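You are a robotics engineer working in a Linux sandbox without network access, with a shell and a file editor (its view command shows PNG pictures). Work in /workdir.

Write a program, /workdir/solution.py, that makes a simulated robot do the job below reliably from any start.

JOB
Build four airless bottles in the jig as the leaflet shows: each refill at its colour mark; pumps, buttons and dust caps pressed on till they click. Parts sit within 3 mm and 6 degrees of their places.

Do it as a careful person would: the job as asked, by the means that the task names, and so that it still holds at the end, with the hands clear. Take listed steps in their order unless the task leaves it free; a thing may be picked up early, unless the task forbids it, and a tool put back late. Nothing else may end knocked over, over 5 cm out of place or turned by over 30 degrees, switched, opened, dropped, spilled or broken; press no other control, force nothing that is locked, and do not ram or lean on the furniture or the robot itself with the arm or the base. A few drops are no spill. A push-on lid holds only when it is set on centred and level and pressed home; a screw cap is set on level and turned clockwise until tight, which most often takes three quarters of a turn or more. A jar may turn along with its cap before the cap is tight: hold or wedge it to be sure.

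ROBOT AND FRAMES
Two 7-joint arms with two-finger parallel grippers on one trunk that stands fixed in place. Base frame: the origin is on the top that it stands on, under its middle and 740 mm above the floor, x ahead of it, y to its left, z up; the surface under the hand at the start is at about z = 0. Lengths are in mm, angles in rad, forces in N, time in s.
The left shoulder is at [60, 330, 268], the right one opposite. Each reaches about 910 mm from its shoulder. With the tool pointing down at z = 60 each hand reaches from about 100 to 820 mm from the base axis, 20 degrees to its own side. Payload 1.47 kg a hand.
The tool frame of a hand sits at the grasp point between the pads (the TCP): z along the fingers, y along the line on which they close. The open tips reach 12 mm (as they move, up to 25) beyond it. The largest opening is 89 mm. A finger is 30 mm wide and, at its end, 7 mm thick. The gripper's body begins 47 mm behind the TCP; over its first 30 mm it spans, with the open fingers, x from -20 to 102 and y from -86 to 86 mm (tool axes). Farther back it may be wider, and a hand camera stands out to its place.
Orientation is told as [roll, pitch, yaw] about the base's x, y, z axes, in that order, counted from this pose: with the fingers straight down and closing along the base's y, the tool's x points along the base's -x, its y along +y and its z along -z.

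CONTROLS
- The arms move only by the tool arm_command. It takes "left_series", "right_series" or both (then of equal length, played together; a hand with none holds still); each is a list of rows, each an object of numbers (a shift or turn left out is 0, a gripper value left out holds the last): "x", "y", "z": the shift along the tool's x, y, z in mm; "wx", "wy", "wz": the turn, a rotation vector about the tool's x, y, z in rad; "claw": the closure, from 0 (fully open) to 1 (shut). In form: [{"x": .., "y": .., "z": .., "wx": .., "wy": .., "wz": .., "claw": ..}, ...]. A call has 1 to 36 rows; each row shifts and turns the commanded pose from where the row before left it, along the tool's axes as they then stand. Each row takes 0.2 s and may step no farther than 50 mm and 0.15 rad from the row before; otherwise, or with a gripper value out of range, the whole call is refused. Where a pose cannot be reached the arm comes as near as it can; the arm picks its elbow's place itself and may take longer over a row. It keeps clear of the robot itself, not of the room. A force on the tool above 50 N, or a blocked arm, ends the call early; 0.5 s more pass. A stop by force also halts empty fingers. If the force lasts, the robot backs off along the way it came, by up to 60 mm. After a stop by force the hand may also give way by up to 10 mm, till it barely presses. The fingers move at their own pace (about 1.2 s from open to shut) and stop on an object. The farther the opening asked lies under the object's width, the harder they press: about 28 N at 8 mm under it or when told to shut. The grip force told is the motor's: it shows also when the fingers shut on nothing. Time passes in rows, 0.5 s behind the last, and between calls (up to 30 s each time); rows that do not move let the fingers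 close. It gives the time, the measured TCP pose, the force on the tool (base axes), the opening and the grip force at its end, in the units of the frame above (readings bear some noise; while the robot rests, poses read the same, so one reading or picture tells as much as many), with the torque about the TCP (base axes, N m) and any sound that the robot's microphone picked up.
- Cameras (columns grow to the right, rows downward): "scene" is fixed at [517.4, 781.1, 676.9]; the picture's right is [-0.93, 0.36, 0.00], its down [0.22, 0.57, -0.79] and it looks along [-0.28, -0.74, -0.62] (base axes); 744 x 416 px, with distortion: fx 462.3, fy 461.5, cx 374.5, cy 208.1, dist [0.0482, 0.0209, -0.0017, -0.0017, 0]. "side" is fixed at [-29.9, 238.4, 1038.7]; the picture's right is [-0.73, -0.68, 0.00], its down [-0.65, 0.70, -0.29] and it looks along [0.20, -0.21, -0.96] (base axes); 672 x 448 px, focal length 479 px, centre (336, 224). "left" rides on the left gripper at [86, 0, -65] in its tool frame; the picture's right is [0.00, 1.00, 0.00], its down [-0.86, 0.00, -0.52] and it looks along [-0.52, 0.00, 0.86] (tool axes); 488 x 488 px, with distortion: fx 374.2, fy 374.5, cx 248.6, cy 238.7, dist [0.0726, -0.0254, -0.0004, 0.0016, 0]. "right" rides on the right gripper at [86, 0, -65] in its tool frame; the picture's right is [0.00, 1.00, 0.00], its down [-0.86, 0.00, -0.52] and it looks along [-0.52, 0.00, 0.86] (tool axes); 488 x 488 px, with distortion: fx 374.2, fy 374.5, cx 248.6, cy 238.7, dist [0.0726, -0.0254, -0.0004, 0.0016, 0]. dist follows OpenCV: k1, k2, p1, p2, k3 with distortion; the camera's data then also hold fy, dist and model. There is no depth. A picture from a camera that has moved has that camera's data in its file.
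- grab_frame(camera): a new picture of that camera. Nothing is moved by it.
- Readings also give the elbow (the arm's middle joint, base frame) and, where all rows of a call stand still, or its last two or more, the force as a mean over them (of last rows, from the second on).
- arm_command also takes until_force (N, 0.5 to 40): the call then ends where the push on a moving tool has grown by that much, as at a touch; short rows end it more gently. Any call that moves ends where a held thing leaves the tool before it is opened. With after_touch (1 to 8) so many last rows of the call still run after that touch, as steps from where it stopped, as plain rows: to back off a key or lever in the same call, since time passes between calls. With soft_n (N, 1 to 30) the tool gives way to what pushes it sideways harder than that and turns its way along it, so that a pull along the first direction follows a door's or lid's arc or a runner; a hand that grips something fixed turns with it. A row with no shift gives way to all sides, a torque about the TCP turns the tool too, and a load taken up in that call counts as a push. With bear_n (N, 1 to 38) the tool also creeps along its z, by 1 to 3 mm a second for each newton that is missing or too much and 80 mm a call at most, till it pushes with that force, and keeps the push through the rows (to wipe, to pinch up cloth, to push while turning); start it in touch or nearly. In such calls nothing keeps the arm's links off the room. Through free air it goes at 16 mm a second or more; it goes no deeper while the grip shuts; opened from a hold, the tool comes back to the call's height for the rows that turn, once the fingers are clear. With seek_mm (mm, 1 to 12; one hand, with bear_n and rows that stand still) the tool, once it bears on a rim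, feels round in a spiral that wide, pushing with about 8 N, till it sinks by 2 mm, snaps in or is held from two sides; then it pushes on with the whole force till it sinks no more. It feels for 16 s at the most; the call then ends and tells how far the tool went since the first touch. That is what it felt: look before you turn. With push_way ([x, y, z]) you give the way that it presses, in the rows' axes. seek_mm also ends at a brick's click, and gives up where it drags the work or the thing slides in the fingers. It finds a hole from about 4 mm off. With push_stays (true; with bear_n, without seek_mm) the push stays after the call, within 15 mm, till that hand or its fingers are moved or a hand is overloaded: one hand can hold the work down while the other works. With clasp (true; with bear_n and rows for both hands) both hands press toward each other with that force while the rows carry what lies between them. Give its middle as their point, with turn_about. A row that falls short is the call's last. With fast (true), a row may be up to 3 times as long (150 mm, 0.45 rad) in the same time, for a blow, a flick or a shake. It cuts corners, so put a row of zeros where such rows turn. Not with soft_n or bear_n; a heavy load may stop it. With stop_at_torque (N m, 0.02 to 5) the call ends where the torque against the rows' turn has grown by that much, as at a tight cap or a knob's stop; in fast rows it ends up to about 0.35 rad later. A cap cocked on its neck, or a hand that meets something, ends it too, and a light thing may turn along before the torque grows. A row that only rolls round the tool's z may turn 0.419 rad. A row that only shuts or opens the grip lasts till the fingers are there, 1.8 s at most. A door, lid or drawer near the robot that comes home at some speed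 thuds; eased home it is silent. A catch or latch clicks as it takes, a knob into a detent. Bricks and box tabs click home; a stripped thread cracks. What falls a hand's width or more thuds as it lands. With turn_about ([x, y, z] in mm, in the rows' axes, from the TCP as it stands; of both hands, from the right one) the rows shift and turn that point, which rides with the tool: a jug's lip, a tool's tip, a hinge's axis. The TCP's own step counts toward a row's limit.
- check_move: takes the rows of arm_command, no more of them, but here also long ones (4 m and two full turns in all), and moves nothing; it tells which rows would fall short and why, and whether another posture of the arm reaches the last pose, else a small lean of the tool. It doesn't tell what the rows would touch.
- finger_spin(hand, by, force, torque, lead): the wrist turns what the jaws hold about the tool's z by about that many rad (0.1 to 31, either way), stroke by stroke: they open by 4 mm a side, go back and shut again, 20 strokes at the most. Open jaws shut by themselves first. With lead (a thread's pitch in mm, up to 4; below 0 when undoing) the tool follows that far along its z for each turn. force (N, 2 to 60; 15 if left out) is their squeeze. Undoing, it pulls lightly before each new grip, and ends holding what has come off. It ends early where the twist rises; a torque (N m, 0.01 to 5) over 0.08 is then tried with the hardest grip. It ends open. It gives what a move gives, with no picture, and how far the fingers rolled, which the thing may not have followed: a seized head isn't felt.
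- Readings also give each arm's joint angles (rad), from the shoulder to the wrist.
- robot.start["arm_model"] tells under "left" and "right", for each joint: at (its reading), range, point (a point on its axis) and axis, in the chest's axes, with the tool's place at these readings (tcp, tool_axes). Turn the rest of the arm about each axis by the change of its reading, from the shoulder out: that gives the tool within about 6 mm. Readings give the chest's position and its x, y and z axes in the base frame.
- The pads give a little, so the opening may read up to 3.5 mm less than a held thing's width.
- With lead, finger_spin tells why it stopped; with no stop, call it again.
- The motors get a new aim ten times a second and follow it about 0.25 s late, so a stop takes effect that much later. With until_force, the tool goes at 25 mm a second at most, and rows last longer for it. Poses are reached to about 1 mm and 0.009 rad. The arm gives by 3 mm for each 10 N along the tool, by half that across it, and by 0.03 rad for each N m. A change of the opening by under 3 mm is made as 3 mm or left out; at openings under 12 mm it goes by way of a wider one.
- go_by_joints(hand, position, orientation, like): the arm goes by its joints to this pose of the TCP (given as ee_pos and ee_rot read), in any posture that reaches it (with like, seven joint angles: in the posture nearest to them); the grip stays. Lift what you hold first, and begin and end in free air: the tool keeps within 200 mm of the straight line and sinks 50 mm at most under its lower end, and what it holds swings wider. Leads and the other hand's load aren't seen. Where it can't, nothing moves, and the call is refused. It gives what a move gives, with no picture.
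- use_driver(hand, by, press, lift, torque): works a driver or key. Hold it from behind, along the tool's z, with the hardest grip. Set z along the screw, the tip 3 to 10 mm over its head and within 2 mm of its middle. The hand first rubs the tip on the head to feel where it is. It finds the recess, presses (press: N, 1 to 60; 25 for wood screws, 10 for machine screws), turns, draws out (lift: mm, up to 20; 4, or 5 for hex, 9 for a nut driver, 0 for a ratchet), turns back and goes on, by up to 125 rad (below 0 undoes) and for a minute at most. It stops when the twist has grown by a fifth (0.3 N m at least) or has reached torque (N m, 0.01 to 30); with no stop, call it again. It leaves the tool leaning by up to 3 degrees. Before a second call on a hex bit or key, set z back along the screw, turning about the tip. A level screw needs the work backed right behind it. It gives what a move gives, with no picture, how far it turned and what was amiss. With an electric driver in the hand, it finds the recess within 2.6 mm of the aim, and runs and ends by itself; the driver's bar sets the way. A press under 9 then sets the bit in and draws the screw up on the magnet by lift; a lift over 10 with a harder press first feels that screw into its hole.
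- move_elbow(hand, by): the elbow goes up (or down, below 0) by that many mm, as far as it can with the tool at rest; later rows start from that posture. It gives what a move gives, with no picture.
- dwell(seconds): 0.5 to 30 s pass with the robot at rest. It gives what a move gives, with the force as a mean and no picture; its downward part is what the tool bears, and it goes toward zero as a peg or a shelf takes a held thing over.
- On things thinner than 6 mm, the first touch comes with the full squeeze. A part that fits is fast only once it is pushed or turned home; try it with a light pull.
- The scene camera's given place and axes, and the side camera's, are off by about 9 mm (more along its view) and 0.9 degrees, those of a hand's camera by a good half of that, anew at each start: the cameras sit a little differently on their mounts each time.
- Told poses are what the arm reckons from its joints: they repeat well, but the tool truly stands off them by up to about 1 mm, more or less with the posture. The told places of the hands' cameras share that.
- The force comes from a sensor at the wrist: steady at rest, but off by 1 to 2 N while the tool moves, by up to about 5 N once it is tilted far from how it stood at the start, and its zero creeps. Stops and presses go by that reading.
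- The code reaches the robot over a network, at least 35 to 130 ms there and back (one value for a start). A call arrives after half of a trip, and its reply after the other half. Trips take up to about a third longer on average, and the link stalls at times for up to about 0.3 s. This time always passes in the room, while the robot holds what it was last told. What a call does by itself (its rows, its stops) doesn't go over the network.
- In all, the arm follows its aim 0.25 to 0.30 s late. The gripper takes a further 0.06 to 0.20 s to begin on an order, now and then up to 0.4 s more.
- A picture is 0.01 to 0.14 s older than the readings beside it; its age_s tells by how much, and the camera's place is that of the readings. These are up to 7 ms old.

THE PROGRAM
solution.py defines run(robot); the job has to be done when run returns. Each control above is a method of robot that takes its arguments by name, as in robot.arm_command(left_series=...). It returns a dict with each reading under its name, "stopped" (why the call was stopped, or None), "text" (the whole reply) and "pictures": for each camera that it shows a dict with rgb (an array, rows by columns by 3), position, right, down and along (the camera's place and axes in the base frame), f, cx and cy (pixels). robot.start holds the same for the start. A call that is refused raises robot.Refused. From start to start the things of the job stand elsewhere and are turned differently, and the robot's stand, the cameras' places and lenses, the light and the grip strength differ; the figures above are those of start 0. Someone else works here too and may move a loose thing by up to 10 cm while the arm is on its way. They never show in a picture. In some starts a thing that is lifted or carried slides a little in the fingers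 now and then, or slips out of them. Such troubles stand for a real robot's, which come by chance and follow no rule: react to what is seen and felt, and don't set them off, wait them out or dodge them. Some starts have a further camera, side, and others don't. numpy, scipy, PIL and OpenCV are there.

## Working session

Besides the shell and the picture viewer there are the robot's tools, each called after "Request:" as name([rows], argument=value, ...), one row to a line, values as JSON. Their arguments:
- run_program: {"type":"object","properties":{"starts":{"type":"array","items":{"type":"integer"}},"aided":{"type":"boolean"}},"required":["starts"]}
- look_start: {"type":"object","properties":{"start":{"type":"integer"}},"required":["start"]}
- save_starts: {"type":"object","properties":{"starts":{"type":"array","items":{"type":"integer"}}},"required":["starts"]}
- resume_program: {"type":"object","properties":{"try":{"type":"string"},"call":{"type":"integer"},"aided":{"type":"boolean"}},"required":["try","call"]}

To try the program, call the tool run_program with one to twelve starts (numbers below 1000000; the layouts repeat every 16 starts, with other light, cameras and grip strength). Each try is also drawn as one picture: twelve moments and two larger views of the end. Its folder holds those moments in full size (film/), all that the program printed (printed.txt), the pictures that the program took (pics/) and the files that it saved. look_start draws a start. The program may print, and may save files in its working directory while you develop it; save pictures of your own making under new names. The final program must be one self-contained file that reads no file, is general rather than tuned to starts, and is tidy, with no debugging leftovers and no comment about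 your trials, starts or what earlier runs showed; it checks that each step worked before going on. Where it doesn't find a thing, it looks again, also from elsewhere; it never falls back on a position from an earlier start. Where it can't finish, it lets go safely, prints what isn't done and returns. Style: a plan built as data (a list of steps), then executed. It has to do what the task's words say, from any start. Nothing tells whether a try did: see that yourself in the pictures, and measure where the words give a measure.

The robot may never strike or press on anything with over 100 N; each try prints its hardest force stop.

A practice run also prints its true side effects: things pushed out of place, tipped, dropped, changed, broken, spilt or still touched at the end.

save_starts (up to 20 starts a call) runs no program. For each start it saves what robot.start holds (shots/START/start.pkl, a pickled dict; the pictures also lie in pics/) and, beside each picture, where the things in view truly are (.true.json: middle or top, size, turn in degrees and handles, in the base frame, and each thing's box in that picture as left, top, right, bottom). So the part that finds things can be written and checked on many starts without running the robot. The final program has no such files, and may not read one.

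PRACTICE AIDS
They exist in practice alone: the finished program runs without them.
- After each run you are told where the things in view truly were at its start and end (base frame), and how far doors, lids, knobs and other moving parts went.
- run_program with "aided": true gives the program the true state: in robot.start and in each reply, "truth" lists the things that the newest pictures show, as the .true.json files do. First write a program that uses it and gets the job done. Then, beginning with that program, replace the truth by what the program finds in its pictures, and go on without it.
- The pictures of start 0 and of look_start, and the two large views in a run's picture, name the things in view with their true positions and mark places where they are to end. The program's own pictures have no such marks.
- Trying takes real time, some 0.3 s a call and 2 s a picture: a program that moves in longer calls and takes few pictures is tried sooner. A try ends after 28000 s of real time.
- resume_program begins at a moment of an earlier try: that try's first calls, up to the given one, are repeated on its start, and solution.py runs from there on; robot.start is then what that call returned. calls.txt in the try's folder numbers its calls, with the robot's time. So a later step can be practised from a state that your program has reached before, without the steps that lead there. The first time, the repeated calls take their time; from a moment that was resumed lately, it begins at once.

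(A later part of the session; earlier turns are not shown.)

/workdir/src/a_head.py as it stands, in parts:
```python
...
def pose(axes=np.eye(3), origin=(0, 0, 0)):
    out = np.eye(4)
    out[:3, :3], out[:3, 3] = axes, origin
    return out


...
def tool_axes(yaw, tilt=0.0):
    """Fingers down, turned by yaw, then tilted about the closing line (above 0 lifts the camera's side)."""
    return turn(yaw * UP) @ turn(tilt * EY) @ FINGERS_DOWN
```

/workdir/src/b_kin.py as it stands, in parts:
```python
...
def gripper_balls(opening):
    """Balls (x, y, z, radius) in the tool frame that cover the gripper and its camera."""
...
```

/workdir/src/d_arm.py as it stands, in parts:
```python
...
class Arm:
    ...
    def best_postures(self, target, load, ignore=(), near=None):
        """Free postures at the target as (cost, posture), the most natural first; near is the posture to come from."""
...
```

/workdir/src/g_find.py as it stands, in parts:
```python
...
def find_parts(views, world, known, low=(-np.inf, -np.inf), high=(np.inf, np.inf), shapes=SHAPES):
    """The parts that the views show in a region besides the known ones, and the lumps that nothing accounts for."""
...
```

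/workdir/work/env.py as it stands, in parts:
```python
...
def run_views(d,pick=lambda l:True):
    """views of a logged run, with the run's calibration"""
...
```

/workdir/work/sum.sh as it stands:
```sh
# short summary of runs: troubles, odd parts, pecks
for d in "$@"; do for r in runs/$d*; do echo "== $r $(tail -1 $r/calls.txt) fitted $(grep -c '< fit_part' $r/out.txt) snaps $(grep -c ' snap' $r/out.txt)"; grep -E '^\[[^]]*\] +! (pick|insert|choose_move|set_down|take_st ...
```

Request:
run_program(starts=[5,9,16,17,18,19,24,27])

```text
start 5: the program did not end by itself; ended at 126 s after 80 calls; force stops 0; side effects: none; picture: runs/024_start5/film.png
truly, at the start (base frame, mm): outer shell middle [204.0, 471.0, 47.0], turned -65.0 degrees; serum refill middle [404.0, 360.0, 50.0], turned -79.0 degrees; outer shell middle [402.0, 107.0, 47.0], turned -91.0 degrees; serum refill middle [235.0, 363.0, 50.0], turned 87.0 degrees; outer shell middle [460.0, 118.0, 47.0], turned -112.0 degrees; serum refill middle [556.0, 358.0, 13.0], turned -92.0 degrees; outer shell middle [445.0, 26.0, 47.0], turned 171.0 degrees; serum refill middle [316.0, 406.0, 50.0], turned -169.0 degrees; airless pump middle [170.0, -203.0, 18.0], turned -72.0 degrees; push button middle [190.0, -52.0, 19.0], turned 60.0 degrees; dust cap middle [164.0, -127.0, 17.0], turned -90.0 degrees; airless pump middle [282.0, -63.0, 28.0], turned 33.0 degrees; push button middle [369.0, -200.0, 19.0], turned -178.0 degrees; dust cap middle [375.0, -153.0, 27.0], turned -165.0 degrees; airless pump middle [355.0, 200.0, 28.0], turned 95.0 degrees; push button middle [442.0, -154.0, 19.0], turned 37.0 degrees
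truly, at the end (base frame, mm): outer shell middle [204.0, 471.0, 47.0], turned -65.0 degrees; serum refill middle [404.0, 360.0, 50.0], turned -79.0 degrees; outer shell middle [402.0, 107.0, 47.0], turned -91.0 degrees; serum refill middle [235.0, 363.0, 50.0], turned 87.0 degrees; outer shell middle [460.0, 118.0, 47.0], turned -112.0 degrees; serum refill middle [556.0, 358.0, 13.0], turned -92.0 degrees; outer shell middle [445.0, 26.0, 47.0], turned 171.0 degrees; serum refill middle [316.0, 406.0, 50.0], turned -169.0 degrees; airless pump middle [170.0, -203.0, 18.0], turned -72.0 degrees; push button middle [190.0, -52.0, 19.0], turned 60.0 degrees; dust cap middle [164.0, -127.0, 17.0], turned -90.0 degrees; airless pump middle [282.0, -63.0, 28.0], turned 33.0 degrees; push button middle [369.0, -200.0, 19.0], turned -178.0 degrees; dust cap middle [375.0, -153.0, 27.0], turned -165.0 degrees; airless pump middle [355.0, 200.0, 28.0], turned 95.0 degrees; push button middle [442.0, -154.0, 19.0], turned 37.0 degrees

start 9: the program ran to its end; ended at 1199 s after 856 calls; force stops 0; side effects: none; picture: runs/024_start9/film.png
truly, at the start (base frame, mm): outer shell middle [132.0, 232.0, 16.0], turned -169.0 degrees; serum refill middle [421.0, 439.0, 50.0], turned 89.0 degrees; outer shell middle [387.0, 301.0, 47.0], turned -144.0 degrees; serum refill middle [256.0, 443.0, 50.0], turned 107.0 degrees; outer shell middle [373.0, 150.0, 47.0], turned 28.0 degrees; serum refill middle [452.0, 365.0, 50.0], turned -112.0 degrees; outer shell middle [382.0, 89.0, 47.0], turned 130.0 degrees; serum refill middle [327.0, 431.0, 50.0], turned -93.0 degrees; airless pump middle [166.0, 107.0, 18.0], turned 120.0 degrees; push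 button middle [261.0, -262.0, 19.0], turned -77.0 degrees; dust cap middle [169.0, 50.0, 21.0], turned -107.0 degrees; airless pump middle [476.0, 159.0, 28.0], turned 18.0 degrees; push button middle [279.0, -178.0, 19.0], turned -127.0 degrees; dust cap middle [357.0, -231.0, 27.0], turned 8.0 degrees; airless pump middle [335.0, -94.0, 28.0], turned -67.0 degrees; push button middle [408.0, -228.0, 19.0], turned 26.0 degrees
truly, at the end (base frame, mm): outer shell middle [290.0, 214.0, 53.0], turned -61.0 degrees; serum refill middle [290.0, 214.0, 60.0], turned 13.0 degrees; outer shell middle [290.0, 152.0, 53.0], turned 142.0 degrees; serum refill middle [290.0, 151.0, 60.0], turned 67.0 degrees; outer shell middle [290.0, 89.0, 53.0], turned 12.0 degrees; serum refill middle [289.0, 88.0, 60.0], turned -158.0 degrees; outer shell middle [290.0, 27.0, 53.0], turned 146.0 degrees; serum refill middle [290.0, 28.0, 60.0], turned -149.0 degrees; airless pump middle [290.0, 89.0, 108.0], turned -134.0 degrees; push button middle [290.0, 152.0, 128.0], turned -107.0 degrees; dust cap middle [290.0, 214.0, 125.0], turned -148.0 degrees; airless pump middle [290.0, 214.0, 108.0], turned 63.0 degrees; push button middle [290.0, 27.0, 128.0], turned -109.0 degrees; dust cap middle [290.0, 27.0, 125.0], turned 22.0 degrees; airless pump middle [290.0, 27.0, 108.0], turned -36.0 degrees; push button middle [290.0, 89.0, 128.0], turned -22.0 degrees
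fit the shell of bottle 4: the right arm was stopped in row 4 (right hand): the held thing left the tool; the commanded pose is now the measured one
fit the shell of bottle 4: the left arm was stopped in row 5 (left hand): the held thing left the tool; the commanded pose is now the measured one

start 16: the program ran to its end; ended at 1037 s after 734 calls; force stops 0; side effects: none; picture: runs/024_start16/film.png
truly, at the start (base frame, mm): outer shell middle [168.0, 251.0, 37.0], turned 32.0 degrees; serum refill middle [355.0, 424.0, 50.0], turned 123.0 degrees; outer shell middle [484.0, 225.0, 47.0], turned 118.0 degrees; serum refill middle [138.0, 420.0, 13.0], turned -91.0 degrees; outer shell middle [457.0, 166.0, 47.0], turned 2.0 degrees; serum refill middle [445.0, 365.0, 50.0], turned -105.0 degrees; outer shell middle [361.0, 50.0, 47.0], turned -78.0 degrees; serum refill middle [301.0, 367.0, 50.0], turned -80.0 degrees; airless pump middle [175.0, -270.0, 23.0], turned -171.0 degrees; push button middle [196.0, 55.0, 19.0], turned -53.0 degrees; dust cap middle [212.0, 119.0, 27.0], turned 22.0 degrees; airless pump middle [480.0, -7.0, 28.0], turned 165.0 degrees; push button middle [327.0, -206.0, 19.0], turned -148.0 degrees; dust cap middle [395.0, -128.0, 27.0], turned 180.0 degrees; airless pump middle [426.0, 79.0, 28.0], turned -158.0 degrees; push button middle [335.0, -267.0, 19.0], turned 165.0 degrees
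truly, at the end (base frame, mm): outer shell middle [290.0, 213.0, 53.0], turned -42.0 degrees; serum refill middle [290.0, 213.0, 60.0], turned 51.0 degrees; outer shell middle [290.0, 151.0, 53.0], turned 104.0 degrees; serum refill middle [289.0, 152.0, 60.0], turned -104.0 degrees; outer shell middle [290.0, 89.0, 53.0], turned -57.0 degrees; serum refill middle [290.0, 89.0, 60.0], turned -149.0 degrees; outer shell middle [290.0, 27.0, 53.0], turned -149.0 degrees; serum refill middle [289.0, 27.0, 60.0], turned -122.0 degrees; airless pump middle [290.0, 213.0, 108.0], turned 10.0 degrees; push button middle [290.0, 27.0, 128.0], turned 86.0 degrees; dust cap middle [290.0, 27.0, 125.0], turned -126.0 degrees; airless pump middle [290.0, 151.0, 108.0], turned 136.0 degrees; push button middle [290.0, 151.0, 128.0], turned -87.0 degrees; dust cap middle [290.0, 89.0, 125.0], turned 165.0 degrees; airless pump middle [290.0, 89.0, 108.0], turned 172.0 degrees; push button middle [290.0, 213.0, 128.0], turned -150.0 degrees

start 17: the program ran to its end; ended at 806 s after 614 calls; force stops 0; side effects: none; picture: runs/024_start17/film.png
truly, at the start (base frame, mm): outer shell middle [164.0, 224.0, 37.0], turned 137.0 degrees; serum refill middle [382.0, 229.0, 50.0], turned 14.0 degrees; outer shell middle [370.0, -178.0, 47.0], turned -26.0 degrees; serum refill middle [238.0, 230.0, 50.0], turned 159.0 degrees; outer shell middle [390.0, -81.0, 47.0], turned -91.0 degrees; serum refill middle [431.0, 203.0, 50.0], turned -144.0 degrees; outer shell middle [414.0, 142.0, 47.0], turned -18.0 degrees; serum refill middle [330.0, 241.0, 50.0], turned -96.0 degrees; airless pump middle [206.0, -39.0, 28.0], turned -164.0 degrees; dust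 cap middle [196.0, -473.0, 27.0], turned -114.0 degrees; airless pump middle [391.0, 58.0, 28.0], turned 77.0 degrees; push button middle [371.0, -473.0, 19.0], turned -151.0 degrees; dust cap middle [492.0, -472.0, 27.0], turned 173.0 degrees; airless pump middle [428.0, -129.0, 28.0], turned 79.0 degrees; push button middle [495.0, -340.0, 19.0], turned 60.0 degrees; dust cap middle [288.0, -462.0, 27.0], turned 14.0 degrees
truly, at the end (base frame, mm): outer shell middle [290.0, 13.0, 53.0], turned -12.0 degrees; serum refill middle [289.0, 12.0, 60.0], turned -14.0 degrees; outer shell middle [290.0, -174.0, 53.0], turned -24.0 degrees; serum refill middle [289.0, -49.0, 60.0], turned 173.0 degrees; outer shell middle [290.0, -111.0, 53.0], turned -151.0 degrees; serum refill middle [290.0, -111.0, 60.0], turned -157.0 degrees; outer shell middle [290.0, -48.0, 53.0], turned -48.0 degrees; serum refill middle [290.0, -173.0, 60.0], turned -141.0 degrees; airless pump middle [290.0, -111.0, 108.0], turned -134.0 degrees; push button middle [290.0, -174.0, 128.0], turned -106.0 degrees; dust cap middle [290.0, -48.0, 125.0], turned -39.0 degrees; airless pump middle [290.0, -48.0, 108.0], turned 63.0 degrees; push button middle [290.0, 13.0, 128.0], turned 14.0 degrees; airless pump middle [290.0, -174.0, 108.0], turned 4.0 degrees; push button middle [290.0, -111.0, 128.0], turned 105.0 degrees; dust cap middle [290.0, -111.0, 125.0], turned 119.0 degrees

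start 18: the program ran to its end; ended at 854 s after 645 calls; force stops 0; side effects: none; picture: runs/024_start18/film.png
truly, at the start (base frame, mm): outer shell middle [255.0, 382.0, 47.0], turned -180.0 degrees; serum refill middle [346.0, 282.0, 50.0], turned 162.0 degrees; outer shell middle [324.0, 220.0, 47.0], turned -90.0 degrees; serum refill middle [163.0, 263.0, 40.0], turned 154.0 degrees; outer shell middle [444.0, 154.0, 47.0], turned 52.0 degrees; serum refill middle [434.0, 299.0, 50.0], turned 149.0 degrees; outer shell middle [372.0, 16.0, 47.0], turned -116.0 degrees; serum refill middle [317.0, 344.0, 50.0], turned -81.0 degrees; airless pump middle [172.0, -52.0, 23.0], turned 6.0 degrees; push button middle [207.0, -378.0, 19.0], turned -105.0 degrees; dust cap middle [189.0, -294.0, 27.0], turned -23.0 degrees; airless pump middle [485.0, 14.0, 28.0], turned 99.0 degrees; push button middle [324.0, -331.0, 19.0], turned -99.0 degrees; dust cap middle [433.0, -396.0, 27.0], turned 114.0 degrees; airless pump middle [452.0, -127.0, 28.0], turned 174.0 degrees; push button middle [375.0, -206.0, 19.0], turned -147.0 degrees
truly, at the end (base frame, mm): outer shell middle [290.0, 112.0, 53.0], turned 135.0 degrees; serum refill middle [290.0, 112.0, 60.0], turned 132.0 degrees; outer shell middle [290.0, 51.0, 53.0], turned -119.0 degrees; serum refill middle [290.0, 50.0, 60.0], turned -7.0 degrees; outer shell middle [291.0, -11.0, 53.0], turned 53.0 degrees; serum refill middle [292.0, -10.0, 60.0], turned 76.0 degrees; outer shell middle [290.0, -73.0, 53.0], turned -130.0 degrees; serum refill middle [290.0, -74.0, 60.0], turned -139.0 degrees; airless pump middle [290.0, 112.0, 108.0], turned -99.0 degrees; push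 button middle [290.0, 112.0, 128.0], turned 60.0 degrees; dust cap middle [291.0, -11.0, 125.0], turned 127.0 degrees; airless pump middle [290.0, 51.0, 108.0], turned 85.0 degrees; push button middle [291.0, -11.0, 128.0], turned -84.0 degrees; dust cap middle [290.0, 112.0, 125.0], turned 177.0 degrees; airless pump middle [290.0, -73.0, 108.0], turned 174.0 degrees; push button middle [290.0, -73.0, 128.0], turned -147.0 degrees

start 19: the program ran to its end; ended at 965 s after 664 calls; force stops 0; side effects: none; picture: runs/024_start19/film.png
truly, at the start (base frame, mm): outer shell middle [158.0, 268.0, 37.0], turned -130.0 degrees; serum refill middle [405.0, 374.0, 50.0], turned 26.0 degrees; outer shell middle [378.0, 186.0, 47.0], turned 174.0 degrees; serum refill middle [175.0, 407.0, 40.0], turned -157.0 degrees; outer shell middle [447.0, 127.0, 47.0], turned 80.0 degrees; serum refill middle [490.0, 371.0, 50.0], turned -73.0 degrees; outer shell middle [385.0, 270.0, 47.0], turned 45.0 degrees; serum refill middle [343.0, 392.0, 50.0], turned 13.0 degrees; airless pump middle [167.0, 104.0, 22.0], turned 139.0 degrees; push button middle [205.0, 25.0, 19.0], turned -67.0 degrees; dust cap middle [251.0, -272.0, 27.0], turned -115.0 degrees; airless pump middle [482.0, 9.0, 28.0], turned -127.0 degrees; push button middle [349.0, -130.0, 19.0], turned -159.0 degrees; dust cap middle [406.0, -264.0, 27.0], turned 81.0 degrees; airless pump middle [394.0, 14.0, 28.0], turned -105.0 degrees; push button middle [345.0, -205.0, 19.0], turned -4.0 degrees
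truly, at the end (base frame, mm): outer shell middle [291.0, 212.0, 53.0], turned -151.0 degrees; serum refill middle [290.0, 212.0, 60.0], turned -25.0 degrees; outer shell middle [290.0, 27.0, 53.0], turned 158.0 degrees; serum refill middle [290.0, 150.0, 60.0], turned 3.0 degrees; outer shell middle [290.0, 89.0, 53.0], turned 6.0 degrees; serum refill middle [289.0, 88.0, 60.0], turned -73.0 degrees; outer shell middle [290.0, 151.0, 53.0], turned -29.0 degrees; serum refill middle [290.0, 26.0, 60.0], turned -60.0 degrees; airless pump middle [291.0, 212.0, 108.0], turned 73.0 degrees; push button middle [290.0, 27.0, 128.0], turned -82.0 degrees; dust cap middle [290.0, 27.0, 125.0], turned -10.0 degrees; airless pump middle [290.0, 151.0, 108.0], turned -113.0 degrees; push button middle [290.0, 89.0, 128.0], turned 170.0 degrees; dust cap middle [290.0, 151.0, 125.0], turned 81.0 degrees; airless pump middle [290.0, 89.0, 108.0], turned -106.0 degrees; push button middle [291.0, 212.0, 128.0], turned 25.0 degrees

start 24: the program ran to its end; ended at 1502 s after 1008 calls; force stops 0; side effects: none; picture: runs/024_start24/film.png
truly, at the start (base frame, mm): outer shell middle [219.0, 421.0, 47.0], turned -16.0 degrees; serum refill middle [318.0, 348.0, 50.0], turned 36.0 degrees; outer shell middle [310.0, 219.0, 47.0], turned -72.0 degrees; serum refill middle [164.0, 376.0, 50.0], turned -50.0 degrees; outer shell middle [378.0, 182.0, 47.0], turned -137.0 degrees; serum refill middle [424.0, 339.0, 50.0], turned 100.0 degrees; outer shell middle [222.0, 285.0, 47.0], turned -132.0 degrees; serum refill middle [274.0, 345.0, 50.0], turned -90.0 degrees; airless pump middle [121.0, 156.0, 23.0], turned 15.0 degrees; push button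 middle [149.0, 92.0, 19.0], turned -99.0 degrees; dust cap middle [105.0, -49.0, 16.0], turned -90.0 degrees; airless pump middle [353.0, -18.0, 28.0], turned 5.0 degrees; push button middle [294.0, -252.0, 19.0], turned -104.0 degrees; dust cap middle [320.0, -162.0, 27.0], turned -3.0 degrees; airless pump middle [414.0, -13.0, 28.0], turned 140.0 degrees; push button middle [277.0, -325.0, 19.0], turned 162.0 degrees
truly, at the end (base frame, mm): outer shell middle [239.0, 163.0, 53.0], turned -2.0 degrees; serum refill middle [239.0, 163.0, 60.0], turned -37.0 degrees; outer shell middle [240.0, 38.0, 53.0], turned -83.0 degrees; serum refill middle [240.0, 101.0, 60.0], turned -46.0 degrees; outer shell middle [239.0, -23.0, 53.0], turned 13.0 degrees; serum refill middle [240.0, 39.0, 60.0], turned -158.0 degrees; outer shell middle [240.0, 101.0, 53.0], turned 138.0 degrees; serum refill middle [239.0, -23.0, 60.0], turned -120.0 degrees; airless pump middle [239.0, 163.0, 108.0], turned -60.0 degrees; push button middle [239.0, -23.0, 128.0], turned -84.0 degrees; dust cap middle [239.0, 163.0, 125.0], turned -151.0 degrees; airless pump middle [239.0, -23.0, 108.0], turned 4.0 degrees; push button middle [240.0, 38.0, 128.0], turned -119.0 degrees; dust cap middle [239.0, -23.0, 125.0], turned -32.0 degrees; airless pump middle [240.0, 101.0, 108.0], turned 140.0 degrees; push button middle [239.0, 163.0, 128.0], turned -122.0 degrees
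fit the refill of bottle 2: the left arm was stopped in row 5 (left hand): the held thing left the tool; the commanded pose is now the measured one
fit the refill of bottle 3: the left arm was stopped in row 5 (left hand): the held thing left the tool; the commanded pose is now the measured one

start 27: the program ran to its end; ended at 975 s after 703 calls; force stops 0; side effects: none; picture: runs/024_start27/film.png
truly, at the start (base frame, mm): outer shell middle [168.0, 197.0, 37.0], turned 120.0 degrees; serum refill middle [412.0, 277.0, 50.0], turned 116.0 degrees; outer shell middle [378.0, -19.0, 47.0], turned 130.0 degrees; serum refill middle [212.0, 271.0, 50.0], turned 28.0 degrees; outer shell middle [385.0, 126.0, 47.0], turned 170.0 degrees; serum refill middle [500.0, 339.0, 50.0], turned -95.0 degrees; outer shell middle [460.0, 112.0, 47.0], turned 14.0 degrees; serum refill middle [357.0, 306.0, 50.0], turned -94.0 degrees; airless pump middle [170.0, -26.0, 23.0], turned -129.0 degrees; push button middle [190.0, -125.0, 19.0], turned 84.0 degrees; dust cap middle [162.0, -284.0, 16.0], turned -90.0 degrees; airless pump middle [373.0, 48.0, 28.0], turned -14.0 degrees; push button middle [492.0, 65.0, 19.0], turned -42.0 degrees; dust cap middle [382.0, -401.0, 27.0], turned 27.0 degrees; airless pump middle [394.0, -130.0, 28.0], turned 167.0 degrees; push button middle [457.0, -233.0, 19.0], turned -120.0 degrees
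truly, at the end (base frame, mm): outer shell middle [291.0, 113.0, 53.0], turned 106.0 degrees; serum refill middle [291.0, 113.0, 60.0], turned 143.0 degrees; outer shell middle [290.0, -73.0, 53.0], turned 161.0 degrees; serum refill middle [290.0, 51.0, 60.0], turned -14.0 degrees; outer shell middle [290.0, -11.0, 53.0], turned -165.0 degrees; serum refill middle [290.0, -12.0, 60.0], turned 173.0 degrees; outer shell middle [290.0, 51.0, 53.0], turned -15.0 degrees; serum refill middle [290.0, -74.0, 60.0], turned -37.0 degrees; airless pump middle [291.0, 113.0, 108.0], turned 136.0 degrees; push button middle [290.0, -73.0, 128.0], turned 85.0 degrees; dust cap middle [291.0, 113.0, 125.0], turned 92.0 degrees; airless pump middle [290.0, -11.0, 108.0], turned 0.0 degrees; push button middle [290.0, -11.0, 128.0], turned 2.0 degrees; dust cap middle [290.0, -11.0, 125.0], turned 86.0 degrees; airless pump middle [290.0, -73.0, 108.0], turned -178.0 degrees; push button middle [291.0, 113.0, 128.0], turned -45.0 degrees
```

```bash
cd /workdir && cp solution.py snap/sol_024.py; bash work/sum.sh 024 | cut -c1-150; ls runs/024_start5; cat runs/024_start5/printed.txt | tail -5; tail -3 runs/024_start5/out.txt | cut -c1-200; tail -3 runs/024_start5/calls.txt
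```

```text
== runs/024_start16 732 1036.5 s go_by_joints fitted 20 snaps 12
[ 248 397.1] > set_down left refill[377.7 317.3 23. ][1. 0. 0.](0.00) [ 0.03 -0.48 0.01 2.77 0.01 0.85 0.04] 44.10
[ 272 433.0] > set_down left refill[441.7 365.3 49.6](0.00) [-0.59 0.49 0.17 1.82 0.44 1.65 -2.65] 44.10
[ 423 654.9] REFUSED go_by_joints it found no way there; nothing moved 
[ 425 657.5] REFUSED go_by_joints it found no way there; nothing moved 
[ 593 863.0] < feel_way_in [0.9 0. 0. ] 0.1s
[ 680 967.9] > set_down right dust cap[ 441.7 -242.7 26.4](0.00) [ 0.72 0.53 -0.11 1.81 -0.55 1.69 2.63] 51.20
== runs/024_start17 610 805.7 s go_by_joints fitted 20 snaps 12
[ 155 229.9] REFUSED go_by_joints it found no way there; nothing moved 
[ 155 229.9] REFUSED go_by_joints it found no way there; nothing moved 
[ 372 526.8] REFUSED go_by_joints it found no way there; nothing moved 
[ 372 526.8] REFUSED go_by_joints it found no way there; nothing moved 
== runs/024_start18 640 853.9 s go_by_joints fitted 20 snaps 12
[ 225 342.5] REFUSED go_by_joints it found no way there; nothing moved 
[ 225 342.5] REFUSED go_by_joints it found no way there; nothing moved 
[ 478 655.9] REFUSED go_by_joints it found no way there; nothing moved 
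[ 478 655.9] REFUSED go_by_joints it found no way there; nothing moved 
[ 541 733.8] REFUSED go_by_joints it found no way there; nothing moved 
[ 592 799.0] < feel_way_in [ 0.08 -0.9 0. ] 0.1s
== runs/024_start19 662 965.1 s go_by_joints fitted 20 snaps 12
[ 240 407.4] REFUSED go_by_joints it found no way there; nothing moved 
[ 240 407.4] REFUSED go_by_joints it found no way there; nothing moved 
[ 609 891.5] > set_down right dust cap[ 441.5 -195.6 26.4](0.00) [-0.1 0.41 -0.04 2. 0.77 1.56 -2.59] 51.20
== runs/024_start24 1005 1502.2 s go_by_joints fitted 20 snaps 12
[ 249 395.1] ! pick Trouble the left arm was 
[ 368 591.4] > set_down left refill[358.8 170.8 49.6](0.00) [-0.05 0.11 0.01 2.38 0.77 1.38 -2.59] 44.10
[ 414 687.3] ! pick Trouble the left arm was 
[ 532 870.5] > set_down right refill[390.8 186.8 49.6](0.00) [ 1.58 0.82 -0.37 1.38 -0.67 1.32 2.1 ] 44.10
[ 687 1083.7] REFUSED go_by_joints it found no way there; nothing moved 
[ 928 1384.7] > set_down right dust cap[358.8 -85.2 26.6][ 0.5 -0.87 0. ](0.00) [ 1.11 -0.17 -0.42 2.47 -0.1 0.83 1.81] 42.20
[ 928 1384.7] REFUSED go_by_joints it found no way there; nothing moved 
[ 930 1388.1] REFUSED go_by_joints it found no way there; nothing moved 
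[ 959 1436.7] > set_down right dust cap[ 326.8 -149.2 26.4](0.00) [-0.05 0.14 0.13 2.33 0.66 1.44 -2.63] 51.20
== runs/024_start27 703 975.3 s go_by_joints fitted 20 snaps 12
[ 576 782.9] > set_down right dust cap[ 362.2 -247. 26.4](0.00) [-0.42 0.44 0.39 1.98 0.3 1.69 -2.72] 51.20
[ 637 877.8] > set_down right dust cap[ 330.2 -199. 26.5][0.5 0.87 0. ](0.00) [ 0.67 -0.48 -0.22 2.74 -0.13 0.88 -0.49] 42.20
[ 660 914.4] > set_down right dust cap[ 410.2 -183. 26.4](0.00) [ 0.81 0.48 -0.1 1.82 -0.44 1.68 2.69] 51.20
== runs/024_start5 80 126.1 s go_by_joints fitted 0 snaps 0
== runs/024_start9 856 1198.8 s go_by_joints fitted 20 snaps 12
[ 164 263.8] > set_down right shell[409. -19.4 26.5][-1. -0. 0.](0.00) [ 0.81 0.15 -0.11 2.13 0.02 0.87 -2.46] 51.10
[ 168 267.9] ! set_down Trouble the right arm was 
[ 247 399.3] ! pick Trouble the left arm was 
[ 362 570.2] > set_down left shell[425. -19.4 26.5][-1. -0. 0.](0.00) [ 0.74 0.22 0.03 2.05 -0.01 0.88 -2.37] 51.10
[ 387 610.7] > set_down right shell[ 441. -131.4 47. ](0.00) [-0.04 0.68 0.21 1.59 0.48 1.75 -2.56] 51.10
calls.txt
film
film.png
out.txt
pics
printed.txt
solution.py
[  79   93.5]  > find_parts []  []
[  79   93.5]  < find_parts [[button[ 428.  -304.3   18.3](0.91[ 0.  -1.1]) refill[403.6 360.   49.6]pink(0.90) button[ 441.9 -154.    18.3](0.90[ 0.  -0.8]) button[ 368.8 -200.1   18.3](0.89[ 0.  -1.
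[  79   93.5]  > look_round  [ 164.16 -127.31   16.59] [-1. -0. -0.]
78 93.5 s go_by_joints
79 93.6 s grab_frame
80 126.1 s go_by_joints
```

```bash
cd /workdir && ls -l --time-style=full-iso runs/024_start5 runs/024_start9 runs/024_start27 | cut -c24-; ls -l --time-style=full-iso runs/024_start5/pics | tail -3 | cut -c24-; free -m; sed -n 78,84p runs/023_start5/calls.txt
```

```text
t   16688 1970-01-01 00:00:00.000000000 +0000 calls.txt
t    4096 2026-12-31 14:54:50.953082841 +0000 film
t 1195257 1970-01-01 00:00:00.000000000 +0000 film.png
t  466853 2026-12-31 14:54:28.789081906 +0000 log.pkl
t   90462 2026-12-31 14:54:26.013081789 +0000 out.txt
t   12288 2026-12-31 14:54:25.875850752 +0000 pics
t       0 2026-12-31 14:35:26.706655745 +0000 printed.txt
t   96154 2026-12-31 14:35:26.369984794 +0000 solution.py



t    1757 1970-01-01 00:00:00.000000000 +0000 calls.txt
t    4096 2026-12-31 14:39:00.433042749 +0000 film
t 1169379 1970-01-01 00:00:00.000000000 +0000 film.png
t    1117 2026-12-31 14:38:18.421040977 +0000 out.txt
t    4096 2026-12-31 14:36:41.353534547 +0000 pics
t       0 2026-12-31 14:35:03.965032775 +0000 printed.txt
t   96154 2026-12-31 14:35:03.632767521 +0000 solution.py



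t   20583 1970-01-01 00:00:00.000000000 +0000 calls.txt
t    4096 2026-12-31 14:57:37.361089859 +0000 film
t 1118786 1970-01-01 00:00:00.000000000 +0000 film.png
t  657753 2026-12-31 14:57:08.801088655 +0000 log.pkl
t   86047 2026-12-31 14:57:06.485088557 +0000 out.txt
t   20480 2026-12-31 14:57:06.323821593 +0000 pics
t     296 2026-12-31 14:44:06.981055679 +0000 printed.txt
t   96154 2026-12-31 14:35:25.222980524 +0000 solution.py
t 274371 1970-01-01 00:00:00.000000000 +0000 092_right.png
t    266 1970-01-01 00:00:00.000000000 +0000 094_right.json
t 262664 1970-01-01 00:00:00.000000000 +0000 094_right.png
               total        used        free      shared  buff/cache   available
Mem:            3984         326        3689          13         185        3658
Swap:              0           0           0
78 90.9 s go_by_joints
79 91.0 s grab_frame
80 116.4 s go_by_joints
81 118.8 s go_by_joints
82 118.9 s grab_frame
83 121.2 s go_by_joints
84 123.7 s go_by_joints
```

Request:
run_program(starts=[5])

```text
start 5: the program ran to its end; ended at 1154 s after 831 calls; force stops 0; side effects: none; picture: runs/025_start5/film.png
truly, at the start (base frame, mm): outer shell middle [204.0, 471.0, 47.0], turned -65.0 degrees; serum refill middle [404.0, 360.0, 50.0], turned -79.0 degrees; outer shell middle [402.0, 107.0, 47.0], turned -91.0 degrees; serum refill middle [235.0, 363.0, 50.0], turned 87.0 degrees; outer shell middle [460.0, 118.0, 47.0], turned -112.0 degrees; serum refill middle [556.0, 358.0, 13.0], turned -92.0 degrees; outer shell middle [445.0, 26.0, 47.0], turned 171.0 degrees; serum refill middle [316.0, 406.0, 50.0], turned -169.0 degrees; airless pump middle [170.0, -203.0, 18.0], turned -72.0 degrees; push button middle [190.0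, -52.0, 19.0], turned 60.0 degrees; dust cap middle [164.0, -127.0, 17.0], turned -90.0 degrees; airless pump middle [282.0, -63.0, 28.0], turned 33.0 degrees; push button middle [369.0, -200.0, 19.0], turned -178.0 degrees; dust cap middle [375.0, -153.0, 27.0], turned -165.0 degrees; airless pump middle [355.0, 200.0, 28.0], turned 95.0 degrees; push button middle [442.0, -154.0, 19.0], turned 37.0 degrees
truly, at the end (base frame, mm): outer shell middle [290.0, 214.0, 53.0], turned -50.0 degrees; serum refill middle [290.0, 213.0, 60.0], turned -96.0 degrees; outer shell middle [289.0, 27.0, 53.0], turned -91.0 degrees; serum refill middle [290.0, 151.0, 60.0], turned 88.0 degrees; outer shell middle [290.0, 151.0, 53.0], turned -128.0 degrees; serum refill middle [290.0, 88.0, 60.0], turned -70.0 degrees; outer shell middle [290.0, 88.0, 53.0], turned 158.0 degrees; serum refill middle [289.0, 27.0, 60.0], turned 116.0 degrees; airless pump middle [290.0, 214.0, 108.0], turned 48.0 degrees; push button middle [289.0, 27.0, 128.0], turned 30.0 degrees; dust cap middle [290.0, 151.0, 125.0], turned 41.0 degrees; airless pump middle [289.0, 27.0, 108.0], turned 18.0 degrees; push button middle [290.0, 151.0, 128.0], turned -133.0 degrees; dust cap middle [289.0, 27.0, 125.0], turned -135.0 degrees; airless pump middle [290.0, 88.0, 108.0], turned 126.0 degrees; push button middle [290.0, 88.0, 128.0], turned 68.0 degrees
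fit the refill of bottle 2: the refill is not where it was seen
```

```bash
cd /workdir && cat > work/t_mem.py <<'EOF'
import resource
M=lambda t:print(t,resource.getrusage(resource.RUSAGE_SELF).ru_maxrss//1024,'MB',round(time.process_time(),1),'s')
exec(open('/workdir/work/env.py').read()); M('import')
W,rig,V=run_views('025_start5',lambda l:l['n']<=80); M(f'{len(V)} views')
f,_=find_parts(V,W,[]); M(f'{len(f)} parts')
W.loose=f; look_=rig.arms['left'].best_postures(pose(tool_axes(0),(300,200,200)),gripper_balls(40)); M('ik')
EOF
python3 work/t_mem.py; grep -n "shades\|\.level\|\.tones\|\.rgb\|edge_field" src/*.py | cut -c1-170
```

```text
import 93 MB 0.8 s
33 views 354 MB 2.3 s
20 parts 599 MB 27.2 s
ik 599 MB 27.2 s
src/e_view.py:24:        self.arm, self.rgb = arm, np.ascontiguousarray(picture["rgb"], np.uint8)
src/e_view.py:30:        self.size = np.array(self.rgb.shape[1::-1])
src/e_view.py:31:        self.shades = opponents(self.rgb.astype(np.float32)) * np.float32([1, 3, 3])
src/e_view.py:32:        self.level = cv2.GaussianBlur(self.shades[..., 0], (0, 0), 5) + 8
src/e_view.py:33:        self.tones = opponents(np.log(self.rgb.astype(np.float32) + 8))
src/e_view.py:34:        self.clear, self.frame = np.ones(self.rgb.shape[:2], np.uint8), self.told
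src/e_view.py:101:    def edge_field(self):
src/e_view.py:103:        dx, dy = (cv2.Sobel(self.shades, cv2.CV_32F, *order) / (8 * self.level[..., None]) for order in ((1, 0), (0, 1)))
src/e_view.py:114:        profile = np.mean([self.sample(self.shades, lines + s * sideways[:, None]) for s in (-1.5, 0, 1.5)], 0)
src/e_view.py:115:        slope = np.linalg.norm(profile[:, 2:] - profile[:, :-2], axis=-1) / np.maximum(self.sample(self.level, pixels), 8)[:, None]
src/f_room.py:20:        for contour in cv2.findContours(view.clear * is_coloured(view.tones, colour), cv2.RETR_EXTERNAL, cv2.CHAIN_APPROX_NONE)[0]:
src/g_find.py:61:        tones = view.sample(view.tones, pixels)
src/g_find.py:135:        field = view.sample(cv2.GaussianBlur(view.edge_field, (0, 0), blur) * (blur / 0.9) ** 0.5, pixels[:, None] + shifts[:, :, None])
src/g_find.py:192:    return view.sample(view.tones, pixels)[view.shows(pixels) & ~part.hides(points, view.eye)]
src/g_find.py:223:        paleness = view.sample(view.tones, pixels) @ pale
src/g_find.py:237:            darkness = np.median(view.sample(view.tones, ring)[:, 0]) - view.sample(view.tones, middle)[:, 0].mean()
```

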